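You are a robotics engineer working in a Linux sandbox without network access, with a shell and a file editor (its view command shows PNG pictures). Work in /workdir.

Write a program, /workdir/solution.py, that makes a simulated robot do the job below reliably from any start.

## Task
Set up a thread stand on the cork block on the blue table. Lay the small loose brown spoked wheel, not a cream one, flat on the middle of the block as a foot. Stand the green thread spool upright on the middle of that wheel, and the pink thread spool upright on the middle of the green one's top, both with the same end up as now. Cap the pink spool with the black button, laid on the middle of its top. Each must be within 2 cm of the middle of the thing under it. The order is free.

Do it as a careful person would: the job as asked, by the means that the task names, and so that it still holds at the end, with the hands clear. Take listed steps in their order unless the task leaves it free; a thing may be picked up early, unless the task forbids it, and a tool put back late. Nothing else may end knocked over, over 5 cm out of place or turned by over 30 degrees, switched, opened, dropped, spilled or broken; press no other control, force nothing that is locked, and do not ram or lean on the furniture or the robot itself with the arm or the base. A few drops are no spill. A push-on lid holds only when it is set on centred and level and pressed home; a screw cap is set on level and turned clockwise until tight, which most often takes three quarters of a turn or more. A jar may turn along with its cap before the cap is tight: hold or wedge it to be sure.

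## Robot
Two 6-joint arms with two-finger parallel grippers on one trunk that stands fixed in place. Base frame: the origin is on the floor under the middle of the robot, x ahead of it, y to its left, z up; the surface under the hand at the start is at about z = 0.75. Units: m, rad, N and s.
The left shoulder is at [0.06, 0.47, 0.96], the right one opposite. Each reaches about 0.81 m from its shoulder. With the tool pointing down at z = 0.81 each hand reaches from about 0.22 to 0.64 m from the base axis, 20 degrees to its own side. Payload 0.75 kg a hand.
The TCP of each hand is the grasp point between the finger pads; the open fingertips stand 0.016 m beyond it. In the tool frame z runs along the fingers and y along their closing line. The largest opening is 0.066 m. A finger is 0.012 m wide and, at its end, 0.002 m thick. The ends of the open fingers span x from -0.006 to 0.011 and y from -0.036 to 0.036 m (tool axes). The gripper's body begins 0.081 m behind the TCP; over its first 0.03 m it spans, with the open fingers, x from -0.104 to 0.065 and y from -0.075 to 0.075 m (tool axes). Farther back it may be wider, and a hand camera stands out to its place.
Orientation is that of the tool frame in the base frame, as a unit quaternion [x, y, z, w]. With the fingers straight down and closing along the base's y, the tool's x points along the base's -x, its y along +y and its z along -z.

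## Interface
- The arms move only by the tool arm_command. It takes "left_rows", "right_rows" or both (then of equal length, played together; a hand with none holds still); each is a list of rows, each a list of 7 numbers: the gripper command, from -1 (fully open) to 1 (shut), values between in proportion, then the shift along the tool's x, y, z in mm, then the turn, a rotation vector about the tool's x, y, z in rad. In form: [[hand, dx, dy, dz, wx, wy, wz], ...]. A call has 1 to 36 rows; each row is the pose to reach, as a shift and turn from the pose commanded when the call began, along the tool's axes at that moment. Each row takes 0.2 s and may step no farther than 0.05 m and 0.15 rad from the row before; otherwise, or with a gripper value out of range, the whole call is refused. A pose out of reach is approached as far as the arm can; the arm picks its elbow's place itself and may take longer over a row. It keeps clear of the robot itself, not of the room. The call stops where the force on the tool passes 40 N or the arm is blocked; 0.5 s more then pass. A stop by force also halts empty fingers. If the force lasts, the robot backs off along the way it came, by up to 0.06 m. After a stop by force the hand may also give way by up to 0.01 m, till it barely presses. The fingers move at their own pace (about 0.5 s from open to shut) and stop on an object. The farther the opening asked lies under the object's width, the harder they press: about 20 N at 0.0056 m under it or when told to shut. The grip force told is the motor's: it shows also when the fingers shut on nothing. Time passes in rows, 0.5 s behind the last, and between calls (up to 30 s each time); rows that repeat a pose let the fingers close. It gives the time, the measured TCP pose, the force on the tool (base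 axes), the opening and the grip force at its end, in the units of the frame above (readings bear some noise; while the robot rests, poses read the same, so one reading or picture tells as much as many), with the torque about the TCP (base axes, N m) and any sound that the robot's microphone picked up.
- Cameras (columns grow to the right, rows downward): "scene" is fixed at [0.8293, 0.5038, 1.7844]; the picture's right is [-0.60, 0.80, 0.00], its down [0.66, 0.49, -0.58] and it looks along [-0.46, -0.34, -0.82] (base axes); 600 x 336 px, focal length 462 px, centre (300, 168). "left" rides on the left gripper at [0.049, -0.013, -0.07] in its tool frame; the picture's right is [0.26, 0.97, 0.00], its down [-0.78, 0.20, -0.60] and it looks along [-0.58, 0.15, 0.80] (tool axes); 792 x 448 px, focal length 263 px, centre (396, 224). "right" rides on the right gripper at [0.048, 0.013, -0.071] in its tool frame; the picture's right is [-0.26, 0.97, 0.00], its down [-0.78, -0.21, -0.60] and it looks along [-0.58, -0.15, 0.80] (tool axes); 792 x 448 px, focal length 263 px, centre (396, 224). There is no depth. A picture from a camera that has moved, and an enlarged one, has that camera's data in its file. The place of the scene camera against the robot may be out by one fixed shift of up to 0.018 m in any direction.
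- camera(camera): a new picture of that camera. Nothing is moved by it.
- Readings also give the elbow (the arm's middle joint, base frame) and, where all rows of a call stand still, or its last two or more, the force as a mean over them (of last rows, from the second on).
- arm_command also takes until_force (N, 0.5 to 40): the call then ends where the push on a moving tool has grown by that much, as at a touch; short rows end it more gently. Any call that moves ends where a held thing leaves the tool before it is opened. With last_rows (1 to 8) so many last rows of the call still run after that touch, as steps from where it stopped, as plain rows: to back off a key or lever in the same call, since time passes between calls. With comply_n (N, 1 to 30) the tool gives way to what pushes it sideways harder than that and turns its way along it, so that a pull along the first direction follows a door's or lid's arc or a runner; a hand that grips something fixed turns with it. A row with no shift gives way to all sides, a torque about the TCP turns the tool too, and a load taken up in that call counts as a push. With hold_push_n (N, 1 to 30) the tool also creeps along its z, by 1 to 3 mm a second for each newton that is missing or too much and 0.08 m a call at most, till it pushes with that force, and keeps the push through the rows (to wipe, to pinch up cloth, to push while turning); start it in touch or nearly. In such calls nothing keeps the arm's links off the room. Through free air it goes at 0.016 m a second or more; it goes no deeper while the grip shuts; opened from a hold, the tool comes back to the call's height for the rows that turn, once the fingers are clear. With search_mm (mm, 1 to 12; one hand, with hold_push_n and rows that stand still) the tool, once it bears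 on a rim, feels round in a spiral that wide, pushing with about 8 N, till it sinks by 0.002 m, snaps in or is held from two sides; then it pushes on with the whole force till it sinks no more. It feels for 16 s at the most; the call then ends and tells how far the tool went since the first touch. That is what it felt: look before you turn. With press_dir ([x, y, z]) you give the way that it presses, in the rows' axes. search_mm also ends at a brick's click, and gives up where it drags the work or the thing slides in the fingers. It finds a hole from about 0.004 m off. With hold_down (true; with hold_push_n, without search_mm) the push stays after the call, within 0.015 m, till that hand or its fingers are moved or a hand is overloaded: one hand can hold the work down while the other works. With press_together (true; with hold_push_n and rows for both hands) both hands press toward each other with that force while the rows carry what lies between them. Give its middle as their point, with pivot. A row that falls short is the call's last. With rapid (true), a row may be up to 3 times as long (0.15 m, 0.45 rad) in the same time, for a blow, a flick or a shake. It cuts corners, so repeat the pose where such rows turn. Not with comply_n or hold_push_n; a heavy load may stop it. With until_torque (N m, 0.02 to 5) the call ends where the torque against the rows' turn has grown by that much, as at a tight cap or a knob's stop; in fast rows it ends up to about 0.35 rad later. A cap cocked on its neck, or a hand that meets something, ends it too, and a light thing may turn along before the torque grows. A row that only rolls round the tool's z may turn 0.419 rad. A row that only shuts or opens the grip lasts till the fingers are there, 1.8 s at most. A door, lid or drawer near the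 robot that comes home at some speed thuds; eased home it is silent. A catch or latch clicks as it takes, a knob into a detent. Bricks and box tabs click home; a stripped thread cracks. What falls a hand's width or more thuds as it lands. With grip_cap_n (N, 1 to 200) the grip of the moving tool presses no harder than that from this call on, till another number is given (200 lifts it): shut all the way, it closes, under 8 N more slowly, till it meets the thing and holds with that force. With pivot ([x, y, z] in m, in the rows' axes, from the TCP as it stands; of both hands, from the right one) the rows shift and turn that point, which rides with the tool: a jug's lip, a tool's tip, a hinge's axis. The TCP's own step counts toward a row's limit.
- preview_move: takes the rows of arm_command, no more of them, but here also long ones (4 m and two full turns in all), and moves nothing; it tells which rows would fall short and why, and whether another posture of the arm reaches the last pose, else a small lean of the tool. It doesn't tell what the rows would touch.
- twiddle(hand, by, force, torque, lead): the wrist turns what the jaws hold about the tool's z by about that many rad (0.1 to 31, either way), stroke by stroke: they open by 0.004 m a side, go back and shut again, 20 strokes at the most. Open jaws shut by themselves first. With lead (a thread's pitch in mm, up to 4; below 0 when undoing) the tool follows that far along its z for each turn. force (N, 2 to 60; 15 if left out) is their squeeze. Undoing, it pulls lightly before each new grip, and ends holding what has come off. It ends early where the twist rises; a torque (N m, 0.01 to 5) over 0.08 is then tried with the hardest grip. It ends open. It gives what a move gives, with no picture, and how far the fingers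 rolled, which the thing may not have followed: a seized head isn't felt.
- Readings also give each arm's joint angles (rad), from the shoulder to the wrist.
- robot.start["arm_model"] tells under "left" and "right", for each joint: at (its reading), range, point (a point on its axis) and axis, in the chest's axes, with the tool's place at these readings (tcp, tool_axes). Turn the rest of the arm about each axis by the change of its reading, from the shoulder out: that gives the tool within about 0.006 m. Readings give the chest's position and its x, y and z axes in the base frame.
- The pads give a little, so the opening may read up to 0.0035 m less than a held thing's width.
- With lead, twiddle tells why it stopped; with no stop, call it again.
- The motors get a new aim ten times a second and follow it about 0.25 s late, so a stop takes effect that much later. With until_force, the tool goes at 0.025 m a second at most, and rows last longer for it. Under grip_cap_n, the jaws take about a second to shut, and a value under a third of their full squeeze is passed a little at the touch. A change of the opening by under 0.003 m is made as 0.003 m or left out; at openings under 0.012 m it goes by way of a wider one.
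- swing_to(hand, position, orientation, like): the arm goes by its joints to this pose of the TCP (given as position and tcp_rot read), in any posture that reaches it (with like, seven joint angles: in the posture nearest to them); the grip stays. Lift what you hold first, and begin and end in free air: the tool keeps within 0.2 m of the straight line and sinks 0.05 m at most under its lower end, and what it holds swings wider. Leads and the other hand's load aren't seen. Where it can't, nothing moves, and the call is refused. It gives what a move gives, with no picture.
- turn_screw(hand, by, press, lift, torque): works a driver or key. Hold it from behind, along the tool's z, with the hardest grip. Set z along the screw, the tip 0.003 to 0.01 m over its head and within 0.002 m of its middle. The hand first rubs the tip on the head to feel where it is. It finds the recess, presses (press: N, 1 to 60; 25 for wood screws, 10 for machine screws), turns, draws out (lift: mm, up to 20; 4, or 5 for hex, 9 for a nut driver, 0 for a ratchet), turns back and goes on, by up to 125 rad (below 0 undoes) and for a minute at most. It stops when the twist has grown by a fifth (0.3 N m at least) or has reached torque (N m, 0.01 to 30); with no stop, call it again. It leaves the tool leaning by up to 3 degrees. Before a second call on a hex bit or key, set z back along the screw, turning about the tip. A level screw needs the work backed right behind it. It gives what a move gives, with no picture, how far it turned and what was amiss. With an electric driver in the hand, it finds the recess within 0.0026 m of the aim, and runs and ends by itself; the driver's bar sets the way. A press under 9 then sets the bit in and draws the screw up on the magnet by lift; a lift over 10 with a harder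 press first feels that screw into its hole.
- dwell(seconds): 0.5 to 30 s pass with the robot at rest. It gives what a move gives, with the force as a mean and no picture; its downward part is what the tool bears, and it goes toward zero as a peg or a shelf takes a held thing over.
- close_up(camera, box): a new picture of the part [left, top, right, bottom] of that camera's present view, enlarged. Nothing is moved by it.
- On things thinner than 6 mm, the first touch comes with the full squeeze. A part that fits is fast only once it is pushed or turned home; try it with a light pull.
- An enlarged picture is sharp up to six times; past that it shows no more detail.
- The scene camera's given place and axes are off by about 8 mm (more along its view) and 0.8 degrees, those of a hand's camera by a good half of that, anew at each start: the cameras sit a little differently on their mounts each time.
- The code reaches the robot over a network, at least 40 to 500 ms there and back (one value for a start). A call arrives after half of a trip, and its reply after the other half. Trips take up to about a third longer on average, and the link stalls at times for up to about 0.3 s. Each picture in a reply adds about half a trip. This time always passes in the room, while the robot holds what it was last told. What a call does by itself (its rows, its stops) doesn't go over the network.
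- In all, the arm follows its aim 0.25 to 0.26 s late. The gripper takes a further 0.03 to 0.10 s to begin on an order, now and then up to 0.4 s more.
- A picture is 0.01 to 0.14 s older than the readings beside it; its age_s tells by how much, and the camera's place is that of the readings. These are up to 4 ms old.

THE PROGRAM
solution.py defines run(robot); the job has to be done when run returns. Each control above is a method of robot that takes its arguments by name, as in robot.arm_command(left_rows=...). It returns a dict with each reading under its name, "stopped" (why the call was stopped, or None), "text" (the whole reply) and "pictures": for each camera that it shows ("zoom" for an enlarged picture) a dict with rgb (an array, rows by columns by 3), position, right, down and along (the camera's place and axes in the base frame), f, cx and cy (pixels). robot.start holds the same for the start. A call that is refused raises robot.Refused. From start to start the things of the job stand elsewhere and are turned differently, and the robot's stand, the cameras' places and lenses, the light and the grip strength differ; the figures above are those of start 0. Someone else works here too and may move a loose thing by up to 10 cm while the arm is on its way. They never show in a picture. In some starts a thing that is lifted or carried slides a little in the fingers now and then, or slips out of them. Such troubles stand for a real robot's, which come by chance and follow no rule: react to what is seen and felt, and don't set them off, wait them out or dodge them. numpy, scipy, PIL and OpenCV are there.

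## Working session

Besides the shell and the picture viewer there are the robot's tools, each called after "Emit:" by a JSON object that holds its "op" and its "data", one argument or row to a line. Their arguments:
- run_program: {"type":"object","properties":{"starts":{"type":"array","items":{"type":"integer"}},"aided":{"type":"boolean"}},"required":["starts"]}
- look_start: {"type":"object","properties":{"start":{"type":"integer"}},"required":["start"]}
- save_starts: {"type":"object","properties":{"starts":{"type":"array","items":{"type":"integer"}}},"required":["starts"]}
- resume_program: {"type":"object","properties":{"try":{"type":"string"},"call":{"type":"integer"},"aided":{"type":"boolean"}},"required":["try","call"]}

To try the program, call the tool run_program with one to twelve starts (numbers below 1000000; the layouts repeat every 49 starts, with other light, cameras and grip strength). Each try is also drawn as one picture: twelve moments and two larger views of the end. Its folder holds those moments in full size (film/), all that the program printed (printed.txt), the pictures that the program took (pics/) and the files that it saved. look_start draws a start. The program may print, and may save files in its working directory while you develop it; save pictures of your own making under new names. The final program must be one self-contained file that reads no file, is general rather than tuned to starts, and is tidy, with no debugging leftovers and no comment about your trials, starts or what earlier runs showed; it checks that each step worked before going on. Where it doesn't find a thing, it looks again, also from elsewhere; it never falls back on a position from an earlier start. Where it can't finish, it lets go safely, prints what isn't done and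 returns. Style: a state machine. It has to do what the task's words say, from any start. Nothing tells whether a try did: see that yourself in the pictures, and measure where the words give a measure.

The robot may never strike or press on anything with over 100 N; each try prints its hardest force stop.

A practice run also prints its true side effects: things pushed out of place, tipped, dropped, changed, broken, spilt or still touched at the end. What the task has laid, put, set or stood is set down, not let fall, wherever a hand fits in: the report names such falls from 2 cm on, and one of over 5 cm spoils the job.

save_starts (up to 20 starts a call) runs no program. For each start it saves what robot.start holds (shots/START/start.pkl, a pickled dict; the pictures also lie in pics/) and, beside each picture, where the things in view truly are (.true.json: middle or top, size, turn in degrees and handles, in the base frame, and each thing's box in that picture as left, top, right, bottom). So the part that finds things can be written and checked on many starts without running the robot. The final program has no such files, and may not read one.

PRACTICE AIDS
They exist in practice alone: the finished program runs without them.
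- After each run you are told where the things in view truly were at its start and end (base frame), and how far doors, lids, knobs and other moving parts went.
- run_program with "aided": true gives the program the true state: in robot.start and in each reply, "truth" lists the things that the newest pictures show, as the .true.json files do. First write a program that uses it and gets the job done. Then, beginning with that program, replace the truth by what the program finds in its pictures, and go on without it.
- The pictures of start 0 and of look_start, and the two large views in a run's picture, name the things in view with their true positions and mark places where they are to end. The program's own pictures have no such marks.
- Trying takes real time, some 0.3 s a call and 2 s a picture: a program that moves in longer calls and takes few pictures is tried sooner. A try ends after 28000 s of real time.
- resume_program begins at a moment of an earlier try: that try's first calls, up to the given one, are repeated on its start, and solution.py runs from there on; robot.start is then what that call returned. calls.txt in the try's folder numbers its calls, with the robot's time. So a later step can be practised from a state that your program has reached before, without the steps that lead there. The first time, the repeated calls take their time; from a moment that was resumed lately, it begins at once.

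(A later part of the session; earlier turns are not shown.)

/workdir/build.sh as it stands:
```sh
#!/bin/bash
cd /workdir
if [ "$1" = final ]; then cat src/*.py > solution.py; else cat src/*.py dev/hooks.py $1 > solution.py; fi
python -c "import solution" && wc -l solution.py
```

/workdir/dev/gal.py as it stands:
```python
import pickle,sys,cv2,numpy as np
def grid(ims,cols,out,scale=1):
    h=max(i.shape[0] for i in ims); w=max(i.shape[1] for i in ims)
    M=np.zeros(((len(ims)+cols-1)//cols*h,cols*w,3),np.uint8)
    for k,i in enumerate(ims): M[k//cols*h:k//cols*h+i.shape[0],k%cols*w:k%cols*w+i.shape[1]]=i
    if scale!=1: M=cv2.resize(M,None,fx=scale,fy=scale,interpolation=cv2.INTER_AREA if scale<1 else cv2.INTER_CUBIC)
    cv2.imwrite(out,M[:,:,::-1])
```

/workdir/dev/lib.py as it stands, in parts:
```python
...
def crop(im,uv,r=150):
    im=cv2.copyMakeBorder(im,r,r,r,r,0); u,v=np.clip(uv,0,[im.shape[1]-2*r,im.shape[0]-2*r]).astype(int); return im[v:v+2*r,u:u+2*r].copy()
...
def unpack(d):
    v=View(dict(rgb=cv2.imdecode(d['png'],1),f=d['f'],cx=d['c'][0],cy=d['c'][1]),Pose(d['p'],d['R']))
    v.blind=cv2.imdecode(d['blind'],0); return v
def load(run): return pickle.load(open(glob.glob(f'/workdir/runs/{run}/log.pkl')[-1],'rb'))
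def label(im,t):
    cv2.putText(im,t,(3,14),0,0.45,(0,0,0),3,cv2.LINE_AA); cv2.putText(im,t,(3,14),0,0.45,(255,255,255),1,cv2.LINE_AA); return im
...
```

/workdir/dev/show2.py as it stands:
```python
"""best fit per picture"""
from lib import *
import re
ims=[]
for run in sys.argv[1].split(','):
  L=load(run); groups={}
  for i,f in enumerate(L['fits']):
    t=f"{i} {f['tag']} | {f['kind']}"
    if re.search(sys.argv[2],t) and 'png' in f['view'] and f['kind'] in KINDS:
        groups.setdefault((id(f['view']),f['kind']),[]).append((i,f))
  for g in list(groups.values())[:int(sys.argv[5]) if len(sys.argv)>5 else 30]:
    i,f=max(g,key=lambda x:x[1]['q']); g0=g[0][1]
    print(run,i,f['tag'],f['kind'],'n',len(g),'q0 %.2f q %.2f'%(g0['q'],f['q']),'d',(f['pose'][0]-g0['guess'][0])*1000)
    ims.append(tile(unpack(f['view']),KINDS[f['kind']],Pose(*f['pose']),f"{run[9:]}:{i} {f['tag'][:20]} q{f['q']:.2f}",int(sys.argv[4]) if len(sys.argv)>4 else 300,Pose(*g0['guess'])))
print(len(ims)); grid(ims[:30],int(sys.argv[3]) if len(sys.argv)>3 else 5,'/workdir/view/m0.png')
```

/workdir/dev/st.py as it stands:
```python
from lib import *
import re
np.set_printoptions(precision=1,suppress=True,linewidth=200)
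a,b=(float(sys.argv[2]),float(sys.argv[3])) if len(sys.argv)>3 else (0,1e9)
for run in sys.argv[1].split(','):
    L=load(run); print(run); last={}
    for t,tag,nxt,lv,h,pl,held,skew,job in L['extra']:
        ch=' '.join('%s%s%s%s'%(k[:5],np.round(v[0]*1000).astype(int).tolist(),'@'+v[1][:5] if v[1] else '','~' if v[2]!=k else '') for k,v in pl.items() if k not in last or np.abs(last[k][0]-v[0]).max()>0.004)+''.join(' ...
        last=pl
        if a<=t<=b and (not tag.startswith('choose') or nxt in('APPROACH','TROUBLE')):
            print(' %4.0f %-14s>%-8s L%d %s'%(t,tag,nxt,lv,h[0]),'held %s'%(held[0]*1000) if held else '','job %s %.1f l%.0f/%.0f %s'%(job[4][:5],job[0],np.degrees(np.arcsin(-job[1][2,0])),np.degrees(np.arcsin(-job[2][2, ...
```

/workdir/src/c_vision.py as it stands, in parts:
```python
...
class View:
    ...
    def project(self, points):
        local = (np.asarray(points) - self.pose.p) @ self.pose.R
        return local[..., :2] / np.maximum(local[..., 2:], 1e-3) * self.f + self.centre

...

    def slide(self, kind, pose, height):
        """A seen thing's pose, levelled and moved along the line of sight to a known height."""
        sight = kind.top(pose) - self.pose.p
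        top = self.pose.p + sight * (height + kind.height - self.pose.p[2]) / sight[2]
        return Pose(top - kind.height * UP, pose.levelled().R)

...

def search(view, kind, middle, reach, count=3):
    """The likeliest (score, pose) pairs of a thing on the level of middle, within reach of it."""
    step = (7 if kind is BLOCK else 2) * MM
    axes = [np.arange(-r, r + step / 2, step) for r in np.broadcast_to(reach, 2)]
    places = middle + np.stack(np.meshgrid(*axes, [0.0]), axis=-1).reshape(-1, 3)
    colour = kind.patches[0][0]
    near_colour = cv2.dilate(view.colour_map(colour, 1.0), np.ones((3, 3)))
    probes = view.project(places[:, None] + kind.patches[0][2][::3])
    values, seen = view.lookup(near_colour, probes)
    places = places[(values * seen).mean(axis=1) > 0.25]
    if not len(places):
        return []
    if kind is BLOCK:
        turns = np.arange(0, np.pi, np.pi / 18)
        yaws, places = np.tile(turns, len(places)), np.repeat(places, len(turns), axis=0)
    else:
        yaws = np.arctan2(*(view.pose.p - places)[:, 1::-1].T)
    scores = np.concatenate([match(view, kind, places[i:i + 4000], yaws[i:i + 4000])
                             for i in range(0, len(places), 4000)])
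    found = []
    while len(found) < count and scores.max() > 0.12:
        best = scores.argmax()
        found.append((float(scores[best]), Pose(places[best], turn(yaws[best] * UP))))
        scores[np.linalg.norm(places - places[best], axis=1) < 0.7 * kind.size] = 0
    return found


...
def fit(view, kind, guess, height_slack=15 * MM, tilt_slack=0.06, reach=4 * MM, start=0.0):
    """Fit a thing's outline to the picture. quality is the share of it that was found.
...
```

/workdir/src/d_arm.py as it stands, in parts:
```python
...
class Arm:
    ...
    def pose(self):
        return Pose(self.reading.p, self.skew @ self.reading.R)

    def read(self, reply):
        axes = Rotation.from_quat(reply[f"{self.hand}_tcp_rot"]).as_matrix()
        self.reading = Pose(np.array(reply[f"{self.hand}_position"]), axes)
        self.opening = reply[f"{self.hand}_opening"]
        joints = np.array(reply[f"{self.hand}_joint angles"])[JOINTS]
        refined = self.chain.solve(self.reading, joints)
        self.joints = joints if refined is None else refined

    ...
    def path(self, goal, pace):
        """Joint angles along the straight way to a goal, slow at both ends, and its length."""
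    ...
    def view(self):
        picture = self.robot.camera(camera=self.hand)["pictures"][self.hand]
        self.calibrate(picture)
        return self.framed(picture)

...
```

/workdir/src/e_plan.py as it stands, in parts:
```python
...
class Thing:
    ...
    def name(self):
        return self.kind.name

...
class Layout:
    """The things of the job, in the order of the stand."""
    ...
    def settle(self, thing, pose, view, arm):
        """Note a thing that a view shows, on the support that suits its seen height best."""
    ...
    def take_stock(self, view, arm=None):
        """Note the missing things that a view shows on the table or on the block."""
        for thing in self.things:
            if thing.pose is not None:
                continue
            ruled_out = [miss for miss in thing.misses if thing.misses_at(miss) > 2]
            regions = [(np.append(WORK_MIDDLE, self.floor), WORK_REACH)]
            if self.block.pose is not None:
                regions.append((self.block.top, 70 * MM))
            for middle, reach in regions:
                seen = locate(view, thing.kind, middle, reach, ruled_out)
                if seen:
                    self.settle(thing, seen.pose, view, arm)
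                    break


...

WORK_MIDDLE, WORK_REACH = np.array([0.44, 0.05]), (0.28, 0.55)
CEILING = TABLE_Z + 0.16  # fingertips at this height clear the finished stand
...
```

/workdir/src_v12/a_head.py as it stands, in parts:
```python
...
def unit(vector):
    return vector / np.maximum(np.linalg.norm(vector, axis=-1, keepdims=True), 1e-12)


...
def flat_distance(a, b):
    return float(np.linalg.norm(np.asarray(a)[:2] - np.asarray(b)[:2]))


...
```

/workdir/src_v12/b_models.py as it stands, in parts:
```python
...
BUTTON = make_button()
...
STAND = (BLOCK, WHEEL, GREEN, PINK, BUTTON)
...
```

Emit:
{"op": "run_program", "data": {
  "starts": [50,51,52,53,54,55,56,58,60,61,63,64]
}}

```text
start 50: the program ran to its end; ended at 285 s after 160 calls; force stops 0; side effects: none; picture: runs/016_start50/film.png
truly, at the start (base frame, m): spare wheel middle [0.426, 0.098, 0.751], turned 177.0 degrees; sanding block middle [0.418, 0.19, 0.765], turned 56.0 degrees; thread spool middle [0.402, 0.4, 0.771], turned -157.0 degrees; thread spool middle [0.365, 0.023, 0.771], turned 146.0 degrees; button middle [0.421, -0.032, 0.752], turned -100.0 degrees; button middle [0.4, -0.078, 0.752], turned -90.0 degrees; front bumper middle [0.543, 0.327, 0.751], turned -12.0 degrees; rear bumper middle [0.567, 0.36, 0.751], turned -49.0 degrees; axle bar middle [0.583, 0.28, 0.751], turned -80.0 degrees; hub disc middle [0.594, 0.322, 0.751], turned -132.0 degrees; hub disc middle [0.586, 0.383, 0.751], turned -25.0 degrees; side panel middle [0.635, 0.44, 0.807], turned 18.0 degrees; nose panel middle [0.612, 0.29, 0.751], turned -101.0 degrees; dashboard middle [0.616, 0.391, 0.751], turned -109.0 degrees; spoked wheel middle [0.604, 0.218, 0.751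], turned 6.0 degrees; seat side middle [0.642, 0.274, 0.751], turned -68.0 degrees
truly, at the end (base frame, m): spare wheel middle [0.417, 0.191, 0.781], turned -177.0 degrees; sanding block middle [0.418, 0.19, 0.765], turned 56.0 degrees; thread spool middle [0.418, 0.189, 0.804], turned 176.0 degrees; thread spool middle [0.417, 0.189, 0.847], turned 165.0 degrees; button middle [0.417, 0.189, 0.87], turned -85.0 degrees; kitchen scale tare button middle [0.534, -0.685, 0.909], slid to -0.0 (shut 0.0, open 0.002); kitchen scale middle [0.62, -0.63, 0.899], turned -90.0 degrees; front bumper middle [0.543, 0.327, 0.751], turned -12.0 degrees; rear bumper middle [0.567, 0.36, 0.751], turned -49.0 degrees; side panel middle [0.635, 0.44, 0.807], turned 18.0 degrees; hub disc middle [0.586, 0.383, 0.751], turned -25.0 degrees
truly, parts that move: kitchen scale tare button slides from 0 (shut) to 2 (open) mm: -0 at the start, -0 to -0 on the way, -0 at the end
Off the middle: brown wheel 0.4 mm
Off the middle: brown wheel 0.4 mm, green spool 1.6 mm
Off the middle: brown wheel 0.4 mm, green spool 1.7 mm, pink spool 1.9 mm
Off the middle: brown wheel 0.4 mm, green spool 1.8 mm, pink spool 1.3 mm, black button 0.5 mm
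The thread stand is built.

start 51: the program ran to its end; ended at 283 s after 162 calls; force stops 0; side effects: none; picture: runs/016_start51/film.png
truly, at the start (base frame, m): spare wheel middle [0.299, -0.1, 0.751], turned 134.0 degrees; sanding block middle [0.397, 0.165, 0.765], turned -128.0 degrees; thread spool middle [0.25, 0.055, 0.771], turned -68.0 degrees; thread spool middle [0.4, -0.084, 0.771], turned 103.0 degrees; button middle [0.533, 0.027, 0.752], turned 128.0 degrees; front bumper middle [0.436, 0.262, 0.751], turned 33.0 degrees; rear bumper middle [0.429, 0.302, 0.751], turned -4.0 degrees; axle bar middle [0.497, 0.257, 0.751], turned -35.0 degrees; hub disc middle [0.475, 0.294, 0.751], turned -87.0 degrees; hub disc middle [0.426, 0.332, 0.751], turned 20.0 degrees; side panel middle [0.421, 0.407, 0.807], turned 63.0 degrees; nose panel middle [0.511, 0.284, 0.751], turned -56.0 degrees; button middle [0.589, -0.094, 0.752], turned -45.0 degrees; dashboard middle [0.442, 0.359, 0.751], turned -64.0 degrees; spoked wheel middle [0.556, 0.228, 0.751], turned 51.0 degrees; seat side middle [0.543, 0.294, 0.751], turned -23.0 degrees
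truly, at the end (base frame, m): spare wheel middle [0.398, 0.166, 0.781], turned -171.0 degrees; sanding block middle [0.397, 0.165, 0.765], turned -129.0 degrees; thread spool middle [0.398, 0.166, 0.804], turned -15.0 degrees; thread spool middle [0.398, 0.166, 0.847], turned 105.0 degrees; button middle [0.399, 0.166, 0.87], turned 129.0 degrees; side panel middle [0.421, 0.407, 0.807], turned 63.0 degrees; windscreen frame middle [0.4, 0.427, 0.789], turned 153.0 degrees; spent plywood sheet middle [0.244, 0.562, 0.751], turned 52.0 degrees; boot lid middle [0.389, 0.501, 0.757], turned -29.0 degrees; bonnet middle [0.396, 0.492, 0.76], turned -44.0 degrees; belly plate middle [0.388, 0.491, 0.751], turned -33.0 degrees; side panel middle [0.406, 0.415, 0.757], turned 63.0 degrees; dashboard middle [0.442, 0.359, 0.751], turned -64.0 degrees; hub disc middle [0.426, 0.332, 0.751], turned 20.0 degrees; console rib middle [0.46, 0.374, 0.751], turned -54.0 degrees; rear bumper middle [0.429, 0.302, 0.751], turned -4.0 degrees
Off the middle: brown wheel 0.6 mm
Off the middle: brown wheel 0.6 mm, green spool 0.6 mm
Off the middle: brown wheel 0.6 mm, green spool 0.9 mm, pink spool 0.5 mm
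Off the middle: brown wheel 0.6 mm, green spool 0.5 mm, pink spool 0.8 mm, black button 0.4 mm
The thread stand is built.

start 52: the program ran to its end; ended at 266 s after 159 calls; force stops 0; side effects: none; picture: runs/016_start52/film.png
truly, at the start (base frame, m): spare wheel middle [0.454, -0.202, 0.751], turned -29.0 degrees; sanding block middle [0.475, -0.028, 0.765], turned -118.0 degrees; thread spool middle [0.371, -0.041, 0.771], turned 18.0 degrees; thread spool middle [0.279, -0.172, 0.771], turned 27.0 degrees; button middle [0.472, -0.263, 0.752], turned -108.0 degrees; button middle [0.45, -0.341, 0.752], turned -90.0 degrees; display base middle [0.605, -0.205, 0.756], turned -90.0 degrees; kitchen scale middle [0.67, -0.58, 0.899], turned -90.0 degrees; plywood sheet middle [0.675, 0.015, 0.751], turned -8.0 degrees
truly, at the end (base frame, m): spare wheel middle [0.474, -0.028, 0.781], turned -17.0 degrees; sanding block middle [0.475, -0.028, 0.765], turned -118.0 degrees; thread spool middle [0.474, -0.027, 0.804], turned 10.0 degrees; thread spool middle [0.474, -0.026, 0.847], turned -57.0 degrees; button middle [0.476, -0.027, 0.87], turned -86.0 degrees; button middle [0.45, -0.341, 0.752], turned -90.0 degrees; kitchen scale tare button middle [0.584, -0.635, 0.909], slid to -0.0 (shut 0.0, open 0.002); kitchen scale middle [0.67, -0.58, 0.899], turned -90.0 degrees
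truly, parts that move: kitchen scale tare button slides from 0 (shut) to 2 (open) mm: -0 at the start, -0 to -0 on the way, -0 at the end
Off the middle: brown wheel 0.6 mm
Off the middle: brown wheel 0.6 mm, green spool 1.5 mm
Off the middle: brown wheel 0.6 mm, green spool 0.9 mm, pink spool 0.5 mm
Off the middle: brown wheel 0.6 mm, green spool 0.9 mm, pink spool 0.5 mm, black button 1.3 mm
The thread stand is built.

start 53: the program ran to its end; ended at 349 s after 190 calls; force stops 0; side effects: none; picture: runs/016_start53/film.png
truly, at the start (base frame, m): spare wheel middle [0.29, 0.165, 0.751], turned -153.0 degrees; sanding block middle [0.539, 0.078, 0.765], turned 96.0 degrees; thread spool middle [0.366, 0.238, 0.771], turned 38.0 degrees; thread spool middle [0.36, 0.063, 0.771], turned -174.0 degrees; button middle [0.475, -0.025, 0.752], turned 177.0 degrees; side panel middle [0.685, 0.39, 0.807], turned 18.0 degrees; front bumper middle [0.593, 0.277, 0.751], turned -12.0 degrees; hub disc middle [0.636, 0.333, 0.751], turned -25.0 degrees; windscreen frame middle [0.685, 0.419, 0.789], turned 108.0 degrees; steering wheel middle [0.688, 0.405, 0.771], turned 108.0 degrees; side panel middle [0.68, 0.406, 0.757], turned 18.0 degrees; dashboard middle [0.666, 0.341, 0.751], turned -109.0 degrees; wing mirror middle [0.666, 0.489, 0.751], turned 40.0 degrees; button middle [0.45, -0.124, 0.752], turned -90.0 degrees; bulkhead middle [0.708, 0.398, 0.78], turned 108.0 degrees; console rib middle [0.69, 0.34, 0.751], turned -99.0 degrees
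truly, at the end (base frame, m): spare wheel middle [0.537, 0.076, 0.781], turned -149.0 degrees; sanding block middle [0.539, 0.078, 0.765], turned 96.0 degrees; thread spool middle [0.536, 0.077, 0.804], turned 7.0 degrees; thread spool middle [0.536, 0.077, 0.847], turned -159.0 degrees; button middle [0.535, 0.076, 0.87], turned -171.0 degrees; kitchen scale tare button middle [0.584, -0.735, 0.909], slid to -0.0 (shut 0.0, open 0.002)
truly, parts that move: kitchen scale tare button slides from 0 (shut) to 2 (open) mm: -0 at the start, -0 to -0 on the way, -0 at the end
CARRY: the left arm was stopped: stopped in row 8 (left hand): the held thing left the tool; the commanded pose is now the measured one
Off the middle: brown wheel 1.5 mm
Off the middle: brown wheel 1.5 mm, green spool 0.9 mm
Off the middle: brown wheel 1.5 mm, green spool 1.1 mm, pink spool 0.8 mm
Off the middle: brown wheel 1.5 mm, green spool 1.1 mm, pink spool 0.6 mm, black button 1.1 mm
The thread stand is built.

start 54: the program ran to its end; ended at 448 s after 207 calls; force stops 0; side effects: none; picture: runs/016_start54/film.png
truly, at the start (base frame, m): spare wheel middle [0.303, 0.026, 0.751], turned 173.0 degrees; sanding block middle [0.52, -0.021, 0.765], turned 60.0 degrees; thread spool middle [0.54, 0.096, 0.771], turned -179.0 degrees; thread spool middle [0.342, -0.09, 0.771], turned -17.0 degrees; button middle [0.52, -0.152, 0.752], turned -151.0 degrees; button middle [0.5, -0.227, 0.752], turned -90.0 degrees; display base middle [0.655, -0.155, 0.756], turned -90.0 degrees
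truly, at the end (base frame, m): spare wheel middle [0.519, -0.019, 0.781], turned 140.0 degrees; sanding block middle [0.52, -0.021, 0.765], turned 60.0 degrees; thread spool middle [0.519, -0.021, 0.804], turned 157.0 degrees; thread spool middle [0.52, -0.02, 0.847], turned 4.0 degrees; button middle [0.519, -0.02, 0.87], turned -157.0 degrees; kitchen scale tare button middle [0.634, -0.585, 0.909], slid to -0.0 (shut 0.0, open 0.002); button middle [0.5, -0.227, 0.752], turned -90.0 degrees
truly, parts that move: kitchen scale tare button slides from 0 (shut) to 2 (open) mm: -0 at the start, -0 to -0 on the way, -0 at the end
Off the middle: brown wheel 0.9 mm
Off the middle: brown wheel 1.5 mm, green spool 0.6 mm
Off the middle: brown wheel 1.5 mm, green spool 2.5 mm, pink spool 0.6 mm
Off the middle: brown wheel 1.5 mm, green spool 2.7 mm, pink spool 0.6 mm, black button 1.6 mm
The thread stand is built.

start 55: the program ran to its end; ended at 262 s after 169 calls; force stops 0; side effects: none; picture: runs/016_start55/film.png
truly, at the start (base frame, m): spare wheel middle [0.248, -0.003, 0.751], turned 47.0 degrees; sanding block middle [0.465, -0.036, 0.765], turned 29.0 degrees; thread spool middle [0.362, 0.016, 0.771], turned 98.0 degrees; thread spool middle [0.431, -0.164, 0.771], turned -56.0 degrees; button middle [0.421, -0.247, 0.752], turned 96.0 degrees; button middle [0.4, -0.32, 0.752], turned -90.0 degrees; display base middle [0.555, -0.305, 0.756], turned -90.0 degrees; spoked wheel middle [0.604, 0.168, 0.751], turned 6.0 degrees; plywood sheet middle [0.625, -0.085, 0.751], turned -8.0 degrees; axle bar middle [0.583, 0.23, 0.751], turned -80.0 degrees; front bumper middle [0.543, 0.277, 0.751], turned -12.0 degrees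; tin of beeswax middle [0.73, -0.27, 0.762], turned -90.0 degrees; nose panel middle [0.612, 0.24, 0.751], turned -101.0 degrees; hub disc middle [0.594, 0.272, 0.751], turned -132.0 degrees; spoked wheel middle [0.653, 0.169, 0.751], turned 10.0 degrees; floor plate middle [0.647, 0.201, 0.754], turned -123.0 degrees
truly, at the end (base frame, m): spare wheel middle [0.465, -0.036, 0.781], turned -49.0 degrees; sanding block middle [0.465, -0.036, 0.765], turned 29.0 degrees; thread spool middle [0.464, -0.036, 0.804], turned 87.0 degrees; thread spool middle [0.463, -0.036, 0.847], turned -48.0 degrees; button middle [0.464, -0.035, 0.87], turned 96.0 degrees; button middle [0.4, -0.32, 0.752], turned -90.0 degrees; kitchen scale middle [0.62, -0.68, 0.899], turned -90.0 degrees; display base middle [0.555, -0.305, 0.756], turned -90.0 degrees; side panel middle [0.635, 0.39, 0.807], turned 18.0 degrees; front bumper middle [0.543, 0.277, 0.751], turned -12.0 degrees; rear bumper middle [0.567, 0.31, 0.751], turned -49.0 degrees
truly, parts that move: kitchen scale tare button slides from 0 (shut) to 2 (open) mm: -0 at the start, -0 to -0 on the way, -0 at the end
Off the middle: brown wheel 1.2 mm
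Off the middle: brown wheel 1.2 mm, green spool 1.6 mm
Off the middle: brown wheel 1.2 mm, green spool 0.5 mm, pink spool 2.5 mm
Off the middle: brown wheel 1.2 mm, green spool 0.5 mm, pink spool 1.9 mm, black button 0.4 mm
The thread stand is built.

start 56: the program ran to its end; ended at 255 s after 157 calls; force stops 0; side effects: none; picture: runs/016_start56/film.png
truly, at the start (base frame, m): spare wheel middle [0.26, 0.286, 0.751], turned 66.0 degrees; sanding block middle [0.444, 0.24, 0.765], turned 121.0 degrees; thread spool middle [0.28, 0.23, 0.771], turned 91.0 degrees; thread spool middle [0.361, 0.078, 0.771], turned 68.0 degrees; button middle [0.42, -0.016, 0.752], turned 106.0 degrees; button middle [0.4, -0.066, 0.752], turned -90.0 degrees; front bumper middle [0.543, 0.377, 0.751], turned -12.0 degrees; rear bumper middle [0.567, 0.41, 0.751], turned -49.0 degrees; axle bar middle [0.583, 0.33, 0.751], turned -80.0 degrees; hub disc middle [0.594, 0.372, 0.751], turned -132.0 degrees; hub disc middle [0.586, 0.433, 0.751], turned -25.0 degrees; side panel middle [0.635, 0.49, 0.807], turned 18.0 degrees; nose panel middle [0.612, 0.34, 0.751], turned -101.0 degrees; spoked wheel middle [0.604, 0.268, 0.751], turned 6.0 degrees; dashboard middle [0.616, 0.441, 0.751], turned -109.0 degrees; seat side middle [0.642, 0.324, 0.751], turned -68.0 degrees
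truly, at the end (base frame, m): spare wheel middle [0.445, 0.239, 0.781], turned 92.0 degrees; sanding block middle [0.444, 0.24, 0.765], turned 121.0 degrees; thread spool middle [0.445, 0.239, 0.804], turned 107.0 degrees; thread spool middle [0.445, 0.239, 0.847], turned 89.0 degrees; button middle [0.446, 0.237, 0.87], turned 129.0 degrees; kitchen scale tare button middle [0.534, -0.635, 0.909], slid to -0.0 (shut 0.0, open 0.002); kitchen scale middle [0.62, -0.58, 0.899], turned -90.0 degrees; front bumper middle [0.543, 0.377, 0.751], turned -12.0 degrees; rear bumper middle [0.567, 0.41, 0.751], turned -49.0 degrees; hub disc middle [0.586, 0.433, 0.751], turned -25.0 degrees; side panel middle [0.635, 0.49, 0.807], turned 18.0 degrees; plywood trial strip middle [0.505, -0.81, 0.891], turned -90.0 degrees
truly, parts that move: kitchen scale tare button slides from 0 (shut) to 2 (open) mm: -0 at the start, -0 to -0 on the way, -0 at the end
Off the middle: brown wheel 1.4 mm
Off the middle: brown wheel 1.4 mm, green spool 1.5 mm
Off the middle: brown wheel 1.4 mm, green spool 0.5 mm, pink spool 1.0 mm
Off the middle: brown wheel 1.4 mm, green spool 0.7 mm, pink spool 0.7 mm, black button 1.6 mm
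The thread stand is built.

start 58: the program ran to its end; ended at 378 s after 196 calls; force stops 0; side effects: none; picture: runs/016_start58/film.png
truly, at the start (base frame, m): spare wheel middle [0.226, 0.094, 0.751], turned 40.0 degrees; sanding block middle [0.306, 0.0, 0.765], turned -90.0 degrees; thread spool middle [0.264, 0.231, 0.771], turned -15.0 degrees; thread spool middle [0.245, -0.038, 0.771], turned 13.0 degrees; button middle [0.424, -0.069, 0.752], turned 125.0 degrees; front bumper middle [0.543, 0.327, 0.751], turned -12.0 degrees; axle bar middle [0.583, 0.28, 0.751], turned -80.0 degrees; rear bumper middle [0.567, 0.36, 0.751], turned -49.0 degrees; hub disc middle [0.594, 0.322, 0.751], turned -132.0 degrees; nose panel middle [0.612, 0.29, 0.751], turned -101.0 degrees; hub disc middle [0.586, 0.383, 0.751], turned -25.0 degrees; spoked wheel middle [0.604, 0.218, 0.751], turned 6.0 degrees; side panel middle [0.635, 0.44, 0.807], turned 18.0 degrees; dashboard middle [0.616, 0.391, 0.751], turned -109.0 degrees; seat side middle [0.642, 0.274, 0.751], turned -68.0 degrees; floor plate middle [0.647, 0.251, 0.754], turned -123.0 degrees
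truly, at the end (base frame, m): spare wheel middle [0.305, 0.0, 0.781], turned 146.0 degrees; sanding block middle [0.306, 0.0, 0.765], turned -90.0 degrees; thread spool middle [0.305, 0.0, 0.804], turned 3.0 degrees; thread spool middle [0.304, 0.0, 0.847], turned 110.0 degrees; button middle [0.306, 0.001, 0.87], turned 136.0 degrees; kitchen scale tare button middle [0.534, -0.685, 0.909], slid to -0.0 (shut 0.0, open 0.002); button middle [0.296, -0.23, 0.752], turned -90.0 degrees; kitchen scale middle [0.62, -0.63, 0.899], turned -90.0 degrees; front bumper middle [0.543, 0.327, 0.751], turned -12.0 degrees; rear bumper middle [0.567, 0.36, 0.751], turned -49.0 degrees; side panel middle [0.635, 0.44, 0.807], turned 18.0 degrees; hub disc middle [0.586, 0.383, 0.751], turned -25.0 degrees
truly, parts that move: kitchen scale tare button slides from 0 (shut) to 2 (open) mm: -0 at the start, -0 to -0 on the way, -0 at the end
Off the middle: brown wheel 1.3 mm
Off the middle: brown wheel 1.3 mm, green spool 0.7 mm
Off the middle: brown wheel 1.3 mm, green spool 0.3 mm, pink spool 1.8 mm
SIGHT: the black button is not where it was
Off the middle: brown wheel 1.3 mm, green spool 0.2 mm, pink spool 3.3 mm
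SIGHT: the black button is not where it was
Off the middle: brown wheel 1.3 mm, green spool 2.5 mm, pink spool 3.2 mm
Off the middle: brown wheel 1.3 mm, green spool 0.6 mm, pink spool 2.1 mm, black button 1.2 mm
The thread stand is built.

start 60: the program ran to its end; ended at 273 s after 163 calls; force stops 0; side effects: none; picture: runs/016_start60/film.png
truly, at the start (base frame, m): spare wheel middle [0.411, 0.077, 0.751], turned -180.0 degrees; sanding block middle [0.438, 0.254, 0.765], turned -10.0 degrees; thread spool middle [0.247, 0.361, 0.771], turned 80.0 degrees; thread spool middle [0.321, 0.087, 0.771], turned 120.0 degrees; button middle [0.445, 0.026, 0.752], turned -29.0 degrees; button middle [0.4, -0.062, 0.752], turned -90.0 degrees; front bumper middle [0.543, 0.327, 0.751], turned -12.0 degrees; side panel middle [0.635, 0.44, 0.807], turned 18.0 degrees; rear bumper middle [0.567, 0.36, 0.751], turned -49.0 degrees; plywood sheet middle [0.625, -0.035, 0.751], turned -8.0 degrees; hub disc middle [0.586, 0.383, 0.751], turned -25.0 degrees; windscreen frame middle [0.635, 0.469, 0.789], turned 108.0 degrees; hub disc middle [0.594, 0.322, 0.751], turned -132.0 degrees; dashboard middle [0.616, 0.391, 0.751], turned -109.0 degrees; axle bar middle [0.583, 0.28, 0.751], turned -80.0 degrees; steering wheel middle [0.638, 0.455, 0.771], turned 108.0 degrees
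truly, at the end (base frame, m): spare wheel middle [0.438, 0.254, 0.781], turned -158.0 degrees; sanding block middle [0.438, 0.254, 0.765], turned -10.0 degrees; thread spool middle [0.438, 0.254, 0.804], turned 82.0 degrees; thread spool middle [0.44, 0.253, 0.847], turned 145.0 degrees; button middle [0.439, 0.252, 0.87], turned -6.0 degrees; kitchen scale tare button middle [0.534, -0.685, 0.909], slid to -0.0 (shut 0.0, open 0.002); kitchen scale middle [0.62, -0.63, 0.899], turned -90.0 degrees; front bumper middle [0.543, 0.327, 0.751], turned -12.0 degrees; rear bumper middle [0.567, 0.36, 0.751], turned -49.0 degrees; wood chip middle [0.528, 0.274, 0.751], turned -102.0 degrees; side panel middle [0.635, 0.44, 0.807], turned 18.0 degrees; hub disc middle [0.586, 0.383, 0.751], turned -25.0 degrees
truly, parts that move: kitchen scale tare button slides from 0 (shut) to 2 (open) mm: -0 at the start, -0 to -0 on the way, -0 at the end
Off the middle: brown wheel 1.0 mm
Off the middle: brown wheel 1.0 mm, green spool 0.4 mm
Off the middle: brown wheel 1.0 mm, green spool 0.1 mm, pink spool 0.7 mm
Off the middle: brown wheel 1.0 mm, green spool 0.3 mm, pink spool 0.9 mm, black button 1.0 mm
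The thread stand is built.

start 61: the program ran to its end; ended at 268 s after 162 calls; force stops 0; side effects: none; picture: runs/016_start61/film.png
truly, at the start (base frame, m): spare wheel middle [0.288, 0.238, 0.751], turned -132.0 degrees; sanding block middle [0.387, 0.196, 0.765], turned -135.0 degrees; thread spool middle [0.257, 0.298, 0.771], turned -139.0 degrees; thread spool middle [0.218, -0.013, 0.771], turned 137.0 degrees; button middle [0.414, 0.129, 0.752], turned 79.0 degrees; button middle [0.474, 0.021, 0.752], turned -45.0 degrees; spoked wheel middle [0.273, 0.51, 0.751], turned 51.0 degrees; spoked wheel middle [0.307, 0.546, 0.751], turned 55.0 degrees; floor plate middle [0.28, 0.564, 0.754], turned -78.0 degrees; spoked wheel middle [0.332, 0.573, 0.751], turned 1.0 degrees; spoked wheel middle [0.303, 0.587, 0.751], turned 39.0 degrees; seat side middle [0.26, 0.577, 0.751], turned -23.0 degrees; axle bar middle [0.214, 0.54, 0.751], turned -35.0 degrees; nose panel middle [0.228, 0.567, 0.751], turned -56.0 degrees; cross brace middle [0.289, 0.63, 0.753], turned -60.0 degrees; cross strip middle [0.293, 0.639, 0.758], turned -63.0 degrees
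truly, at the end (base frame, m): spare wheel middle [0.387, 0.197, 0.781], turned -140.0 degrees; sanding block middle [0.387, 0.196, 0.765], turned -135.0 degrees; thread spool middle [0.387, 0.197, 0.804], turned -94.0 degrees; thread spool middle [0.387, 0.197, 0.847], turned 94.0 degrees; button middle [0.386, 0.198, 0.87], turned 159.0 degrees; spoked wheel middle [0.273, 0.51, 0.751], turned 51.0 degrees; axle bar middle [0.214, 0.54, 0.751], turned -35.0 degrees; nose panel middle [0.228, 0.567, 0.751], turned -56.0 degrees; hub disc middle [0.193, 0.577, 0.751], turned -87.0 degrees; front bumper middle [0.153, 0.545, 0.751], turned 33.0 degrees; rear bumper middle [0.147, 0.585, 0.751], turned -4.0 degrees; side panel middle [0.138, 0.69, 0.807], turned 63.0 degrees; hub disc middle [0.143, 0.615, 0.751], turned 20.0 degrees; dashboard middle [0.159, 0.641, 0.751], turned -64.0 degrees; console rib middle [0.177, 0.657, 0.751], turned -54.0 degrees; hub disc middle [0.474, 0.397, 0.751], turned 37.0 degrees
Off the middle: brown wheel 1.2 mm
Off the middle: brown wheel 1.2 mm, green spool 0.6 mm
Off the middle: brown wheel 1.2 mm, green spool 0.3 mm, pink spool 1.5 mm
Off the middle: brown wheel 1.2 mm, green spool 0.4 mm, pink spool 1.4 mm, black button 1.4 mm
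The thread stand is built.

start 63: the program ran to its end; ended at 361 s after 172 calls; force stops 0; side effects: none; picture: runs/016_start63/film.png
truly, at the start (base frame, m): spare wheel middle [0.338, -0.108, 0.751], turned -173.0 degrees; sanding block middle [0.453, -0.024, 0.765], turned -65.0 degrees; thread spool middle [0.347, 0.188, 0.771], turned -14.0 degrees; thread spool middle [0.292, -0.153, 0.771], turned -146.0 degrees; button middle [0.417, -0.225, 0.752], turned 9.0 degrees; button middle [0.4, -0.292, 0.752], turned -90.0 degrees; display base middle [0.555, -0.205, 0.756], turned -90.0 degrees; kitchen scale middle [0.62, -0.58, 0.899], turned -90.0 degrees; kitchen scale tare button middle [0.534, -0.635, 0.909], slid to -0.0 (shut 0.0, open 0.002); plywood sheet middle [0.625, 0.015, 0.751], turned -8.0 degrees; tin of beeswax middle [0.73, -0.17, 0.762], turned -90.0 degrees; hub disc middle [0.666, 0.046, 0.751], turned -8.0 degrees; spoked wheel middle [0.604, 0.268, 0.751], turned 6.0 degrees
truly, at the end (base frame, m): spare wheel middle [0.451, -0.025, 0.781], turned -179.0 degrees; sanding block middle [0.453, -0.024, 0.765], turned -65.0 degrees; thread spool middle [0.452, -0.025, 0.804], turned -48.0 degrees; thread spool middle [0.452, -0.026, 0.847], turned -171.0 degrees; button middle [0.453, -0.025, 0.87], turned 22.0 degrees; kitchen scale tare button middle [0.534, -0.635, 0.909], slid to -0.0 (shut 0.0, open 0.002); button middle [0.4, -0.292, 0.752], turned -90.0 degrees; kitchen scale middle [0.62, -0.58, 0.899], turned -90.0 degrees; front bumper middle [0.543, 0.377, 0.751], turned -12.0 degrees; rear bumper middle [0.567, 0.41, 0.751], turned -49.0 degrees; hub disc middle [0.586, 0.433, 0.751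], turned -25.0 degrees; side panel middle [0.635, 0.49, 0.807], turned 18.0 degrees; plywood trial strip middle [0.505, -0.81, 0.891], turned -90.0 degrees
truly, parts that move: kitchen scale tare button slides from 0 (shut) to 2 (open) mm: -0 at the start, -0 to -0 on the way, -0 at the end
Off the middle: brown wheel 1.3 mm
Off the middle: brown wheel 1.7 mm, green spool 1.0 mm
Off the middle: brown wheel 1.7 mm, green spool 2.1 mm, pink spool 1.0 mm
Off the middle: brown wheel 1.7 mm, green spool 2.1 mm, pink spool 0.3 mm, black button 0.8 mm
The thread stand is built.

start 64: the program ran to its end; ended at 321 s after 168 calls; force stops 0; side effects: none; picture: runs/016_start64/film.png
truly, at the start (base frame, m): spare wheel middle [0.334, -0.106, 0.751], turned 140.0 degrees; sanding block middle [0.479, -0.079, 0.765], turned -85.0 degrees; thread spool middle [0.334, 0.194, 0.771], turned 18.0 degrees; thread spool middle [0.435, -0.179, 0.771], turned 148.0 degrees; button middle [0.419, -0.258, 0.752], turned -58.0 degrees; button middle [0.4, -0.306, 0.752], turned -90.0 degrees; display base middle [0.555, -0.255, 0.756], turned -90.0 degrees; plywood sheet middle [0.625, -0.035, 0.751], turned -8.0 degrees; spoked wheel middle [0.604, 0.218, 0.751], turned 6.0 degrees; axle bar middle [0.583, 0.28, 0.751], turned -80.0 degrees; hub disc middle [0.666, -0.004, 0.751], turned -8.0 degrees; tin of beeswax middle [0.73, -0.22, 0.762], turned -90.0 degrees; nose panel middle [0.612, 0.29, 0.751], turned -101.0 degrees; spoked wheel middle [0.653, 0.218, 0.751], turned 10.0 degrees; floor plate middle [0.647, 0.251, 0.754], turned -123.0 degrees; hub disc middle [0.594, 0.322, 0.751], turned -132.0 degrees
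truly, at the end (base frame, m): spare wheel middle [0.476, -0.079, 0.781], turned 131.0 degrees; sanding block middle [0.479, -0.079, 0.765], turned -85.0 degrees; thread spool middle [0.475, -0.081, 0.804], turned 68.0 degrees; thread spool middle [0.474, -0.081, 0.847], turned 154.0 degrees; button middle [0.474, -0.08, 0.87], turned -34.0 degrees; button middle [0.4, -0.306, 0.752], turned -90.0 degrees; kitchen scale tare button middle [0.534, -0.685, 0.909], slid to -0.0 (shut 0.0, open 0.002); kitchen scale middle [0.62, -0.63, 0.899], turned -90.0 degrees
truly, parts that move: kitchen scale tare button slides from 0 (shut) to 2 (open) mm: -0 at the start, -0 to -0 on the way, -0 at the end
Off the middle: brown wheel 2.0 mm
Off the middle: brown wheel 4.0 mm, green spool 2.0 mm
Off the middle: brown wheel 4.0 mm, green spool 3.1 mm, pink spool 0.3 mm
Off the middle: brown wheel 4.0 mm, green spool 3.0 mm, pink spool 0.5 mm, black button 1.0 mm
The thread stand is built.
```

```bash
cd /workdir/dev && python st.py 016_start58 200 380 | cut -c1-150; python show2.py 016_start58 '(sight|find|inspect).*black button' 6 250 12; grep -n "camera\|close_up" /workdir/runs/016_start58/calls.txt | awk -F: '{print $2 $3}' | cut -c1-60 | tail -32 | head -14
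```

```text
016_start58
  204 grip pink     >CARRY    L3 l held [ 6.   0.3 41.2]   -pink 
  214 carry pink    >SET_DOWN L3 l held [ 6.   0.3 41.2]  
  227 set_down pink >RELEASE  L3 l held [ 6.   0.4 41.2]  
  232 release pink  >CHOOSE   L4 l   pink [305, 0, 825]@green
  237 inspect pink  >CHOOSE   L4 l   
  248 sight black   >TROUBLE  L4 l    -black
  250 recover black >CHOOSE   L4 l   
  260 inspect black >CHOOSE   L4 l   
  278 find black    >CHOOSE   L4 l   black[588, -172, 750]
  294 inspect black >CHOOSE   L4 r   cork [295, 3, 755] brown[294, 4, 785]@cork  green[295, 4, 788]@brown pink [297, -2, 831]@green black[588, -172, 7
  301 sight black   >TROUBLE  L4 r    -black
  303 recover black >CHOOSE   L4 r   
  309 inspect black >CHOOSE   L4 r   black[408, -69, 754]
  314 sight black   >CHOOSE   L4 r   black[425, -67, 754]
  314 choose black  >APPROACH L4 r  job black 0.4 l8/8  
  327 approach black>ENCLOSE  L4 r   
  333 enclose black >GRIP     L4 r   
  338 grip black    >CARRY    L4 r held [ 6.4 -0.  17. ]   -black
  345 carry black   >SET_DOWN L4 r held [ 6.4  0.  16.7]  
  361 set_down black>RELEASE  L4 r held [ 6.5  0.  16.3]  
  366 release black >CHOOSE   L5 r   black[301, -1, 874]@pink 
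  369 inspect black >CHOOSE   L5 r   cork [304, -2, 754] brown[304, -1, 784]@cork  green[304, -2, 787]@brown
  378 finish black  >ENDED    L5 r   
016_start58 13 find black black button n 6 q0 0.15 q 0.45 d [520.08 220.27   0.71]
016_start58 18 find black black button n 3 q0 0.62 q 0.62 d [4.15 0.45 1.06]
016_start58 191 sight black black button n 3 q0 0.48 q 0.48 d [ 0.62 -0.9  -0.15]
016_start58 201 inspect black black button n 3 q0 0.00 q 0.12 d [-316.49  387.79    0.14]
016_start58 202 find black black button n 3 q0 0.43 q 0.43 d [ 0.18 -2.42 -0.53]
016_start58 205 find black black button n 3 q0 0.76 q 0.76 d [ 1.59 -1.09  1.77]
016_start58 215 sight black black button n 3 q0 0.35 q 0.47 d [ 89.49 -22.66  -0.78]
016_start58 221 inspect black black button n 1 q0 1.00 q 1.00 d [ 6.83  1.35 -8.  ]
016_start58 222 sight black black button n 1 q0 1.00 q 1.00 d [ 2.97  2.09 -5.06]
016_start58 223 sight black black button n 1 q0 0.90 q 0.90 d [-1.91 -1.75  4.28]
016_start58 239 inspect black black button n 1 q0 0.96 q 0.96 d [ 4.7   5.68 -3.55]
016_start58 240 inspect black black button n 1 q0 0.97 q 0.97 d [-1.58 -2.3   2.56]
12
126 224.1 s close_up
127 224.4 s close_up
133 237.2 s camera
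134 237.7 s close_up
137 248.1 s camera
141 260.0 s camera
142 260.7 s close_up
145 270.6 s camera
147 278.0 s camera
150 293.9 s camera
151 294.4 s close_up
153 300.8 s camera
156 308.8 s camera
157 309.4 s close_up
```

View /workdir/view/m0.png

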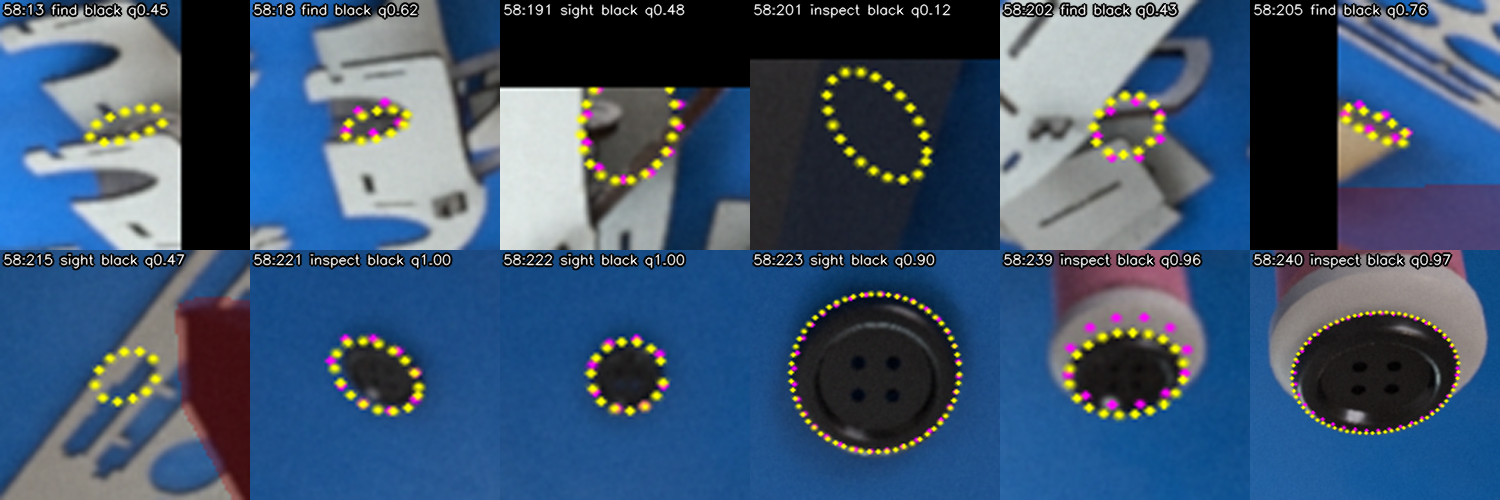

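```bash
cd /workdir/dev && cat > sc.py <<'EOF'
from lib import *
import os,re
ims=[]
for d in sorted(glob.glob('/workdir/runs/'+sys.argv[1])):
    L=pickle.load(open(d+'/log.pkl','rb')); e=L['extra'][0]
    miss=[k for k in STAND if k.name not in e[5]]
    if not miss: continue
    v=unpack(L['scenes'][0])
    for k in miss:
        ps=[x[5][k.name][0] for x in L['extra'] if k.name in x[5] and x[5][k.name][1] is None]
        p=np.r_[ps[-1][:2],0.75]
        c=search(v,k,p,0.04,1); txt='none'
        if c: f=fit(v,k,c[0][1]); txt='s%.2f q%.2f'%(c[0][0],f.quality)
        print(os.path.basename(d),k.name,p,txt)
        ims.append(label(cv2.resize(crop(v.rgb,v.project(p),60),(200,200),interpolation=cv2.INTER_CUBIC),os.path.basename(d)[9:]+k.name[:6]+txt))
grid(ims,7,'/workdir/view/m0.png')
EOF
python sc.py '01[1-6]_*'
```

```text
012_start21 green spool [0.22 0.05 0.75] s0.16 q0.55
012_start21 black button [ 0.43 -0.3   0.75] s0.33 q0.00
012_start26 brown wheel [ 0.37 -0.03  0.75] s0.23 q0.25
012_start28 brown wheel [ 0.25 -0.17  0.75] none
014_start68 black button [ 0.46 -0.26  0.75] s0.43 q0.93
015_start62 brown wheel [0.37 0.02 0.75] none
015_start62 black button [0.49 0.   0.75] s0.39 q0.20
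016_start54 cork block [ 0.52 -0.02  0.75] s0.15 q0.04
016_start54 brown wheel [0.3  0.03 0.75] none
016_start54 pink spool [ 0.34 -0.09  0.75] none
016_start58 black button [ 0.42 -0.07  0.75] s0.54 q0.94
```

View /workdir/view/m0.png

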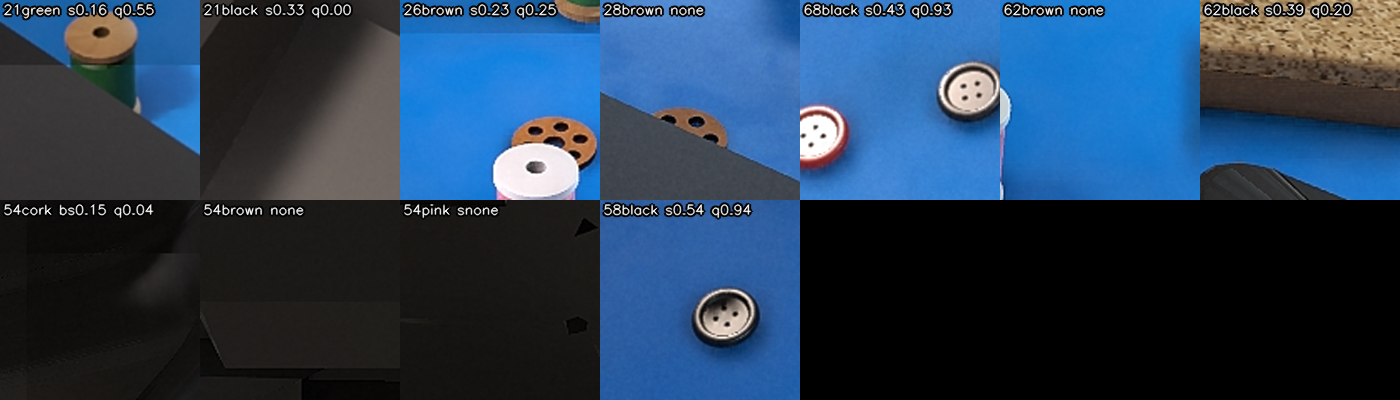

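```bash
cd /workdir && python - <<'EOF'
def sub(s,a,b):
    assert s.count(a)==1,(a,s.count(a)); return s.replace(a,b)
p='src/c_vision.py'; s=open(p).read()
s=sub(s,'def search(view, kind, middle, reach, count=3):','def search(view, kind, middle, reach, count=10):')
s=sub(s,'''    def slide(self, kind, pose, height):''','''    def grazes(self, point):
        """Whether a point is seen from less than 30 degrees above it."""
        return unit(self.pose.p - point)[2] < 0.5

    def slide(self, kind, pose, height):''')
open(p,'w').write(s)
p='src/e_plan.py'; s=open(p).read()
s=sub(s,'''                if seen:
                    self.settle(''','''                if seen and not view.grazes(seen.pose.p):
                    self.settle(''')
open(p,'w').write(s)
EOF
cd dev && cat > sc2.py <<'EOF'
from lib import *
import os,re
from multiprocessing import Pool
def one(d):
    L=pickle.load(open(d+'/log.pkl','rb')); e=L['extra'][0]
    v=unpack(L['scenes'][0]); lay=Layout(); t=time.process_time(); lay.take_stock(v); t=time.process_time()-t
    out=[]
    for th in lay.things:
        old=e[5].get(th.name)
        if (old is None)!=(th.pose is None) or old is not None and flat_distance(old[0],th.pose.p)>0.005:
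            out.append('%s %s -> %s'%(th.name,old and old[0],th.pose and th.pose.p))
    return os.path.basename(d),t,out
with Pool(4) as P: R=P.map(one,sorted(glob.glob('/workdir/runs/'+sys.argv[1])))
print(len(R),'cpu',np.percentile([r[1] for r in R],[50,90,100]))
for r in R:
    if r[2]: print(r[0],r[2])
EOF
python sc2.py '01[1-6]_*'
```

```text
55 cpu [3.12 4.22 4.79]
014_start68 ['black button None -> [ 0.47 -0.24  0.75]']
```

```bash
cd /workdir/dev && cat > /tmp/v.py <<'EOF'
from lib import *
L=load('016_start58'); v=unpack(L['scenes'][0])
for s,g in search(v,BUTTON,np.r_[WORK_MIDDLE,0.75],WORK_REACH,25): print('%.2f'%s,g.p[:2],'q %.2f'%fit(v,BUTTON,g).quality,end=' | ')
cv2.imwrite('/workdir/view/m0.png',cv2.resize(v.rgb[...,::-1],(900,504),interpolation=cv2.INTER_AREA))
EOF
cp /tmp/v.py t.py; python t.py
```

```text
0.62 [0.65 0.47] q 0.36 | 0.60 [ 0.16 -0.4 ] q 0.19 | 0.58 [0.65 0.46] q 0.22 | 0.55 [0.66 0.46] q 0.30 | 0.51 [ 0.16 -0.22] q 0.20 | 0.51 [ 0.16 -0.39] q 0.16 | 0.51 [ 0.18 -0.08] q 0.34 | 0.51 [ 0.16 -0.22] q 0.18 | 0.50 [ 0.16 -0.37] q 0.16 | 0.50 [ 0.16 -0.38] q 0.19 | 0.50 [ 0.16 -0.21] q 0.19 | 0.49 [ 0.18 -0.03] q 0.23 | 0.49 [ 0.16 -0.31] q 0.19 | 0.49 [ 0.16 -0.36] q 0.19 | 0.49 [ 0.16 -0.12] q 0.20 | 0.49 [ 0.16 -0.14] q 0.18 | 0.48 [ 0.16 -0.11] q 0.19 | 0.48 [ 0.16 -0.18] q 0.19 | 0.48 [ 0.16 -0.2 ] q 0.17 | 0.48 [ 0.16 -0.15] q 0.20 | 0.48 [0.16 0.23] q 0.18 | 0.48 [ 0.16 -0.29] q 0.18 | 0.48 [ 0.16 -0.34] q 0.17 | 0.48 [ 0.16 -0.28] q 0.18 | 0.48 [ 0.16 -0.19] q 0.19 | 
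```

```bash
cd /workdir && sed -i 's/WORK_MIDDLE, WORK_REACH = np.array(\[0.44, 0.05\]), (0.28, 0.55)/WORK_MIDDLE, WORK_REACH = np.array([0.45, 0.05]), (0.26, 0.55)/' src/e_plan.py && grep -n "WORK_MIDDLE, WORK" src/e_plan.py && cd dev && python sc2.py '01[1-6]_*' && cd .. && ./build.sh
```

```text
114:WORK_MIDDLE, WORK_REACH = np.array([0.45, 0.05]), (0.26, 0.55)
55 cpu [2.46 3.35 4.47]
014_start68 ['black button None -> [ 0.47 -0.24  0.75]']
016_start58 ['black button None -> [ 0.44 -0.06  0.75]']
1738 solution.py
```

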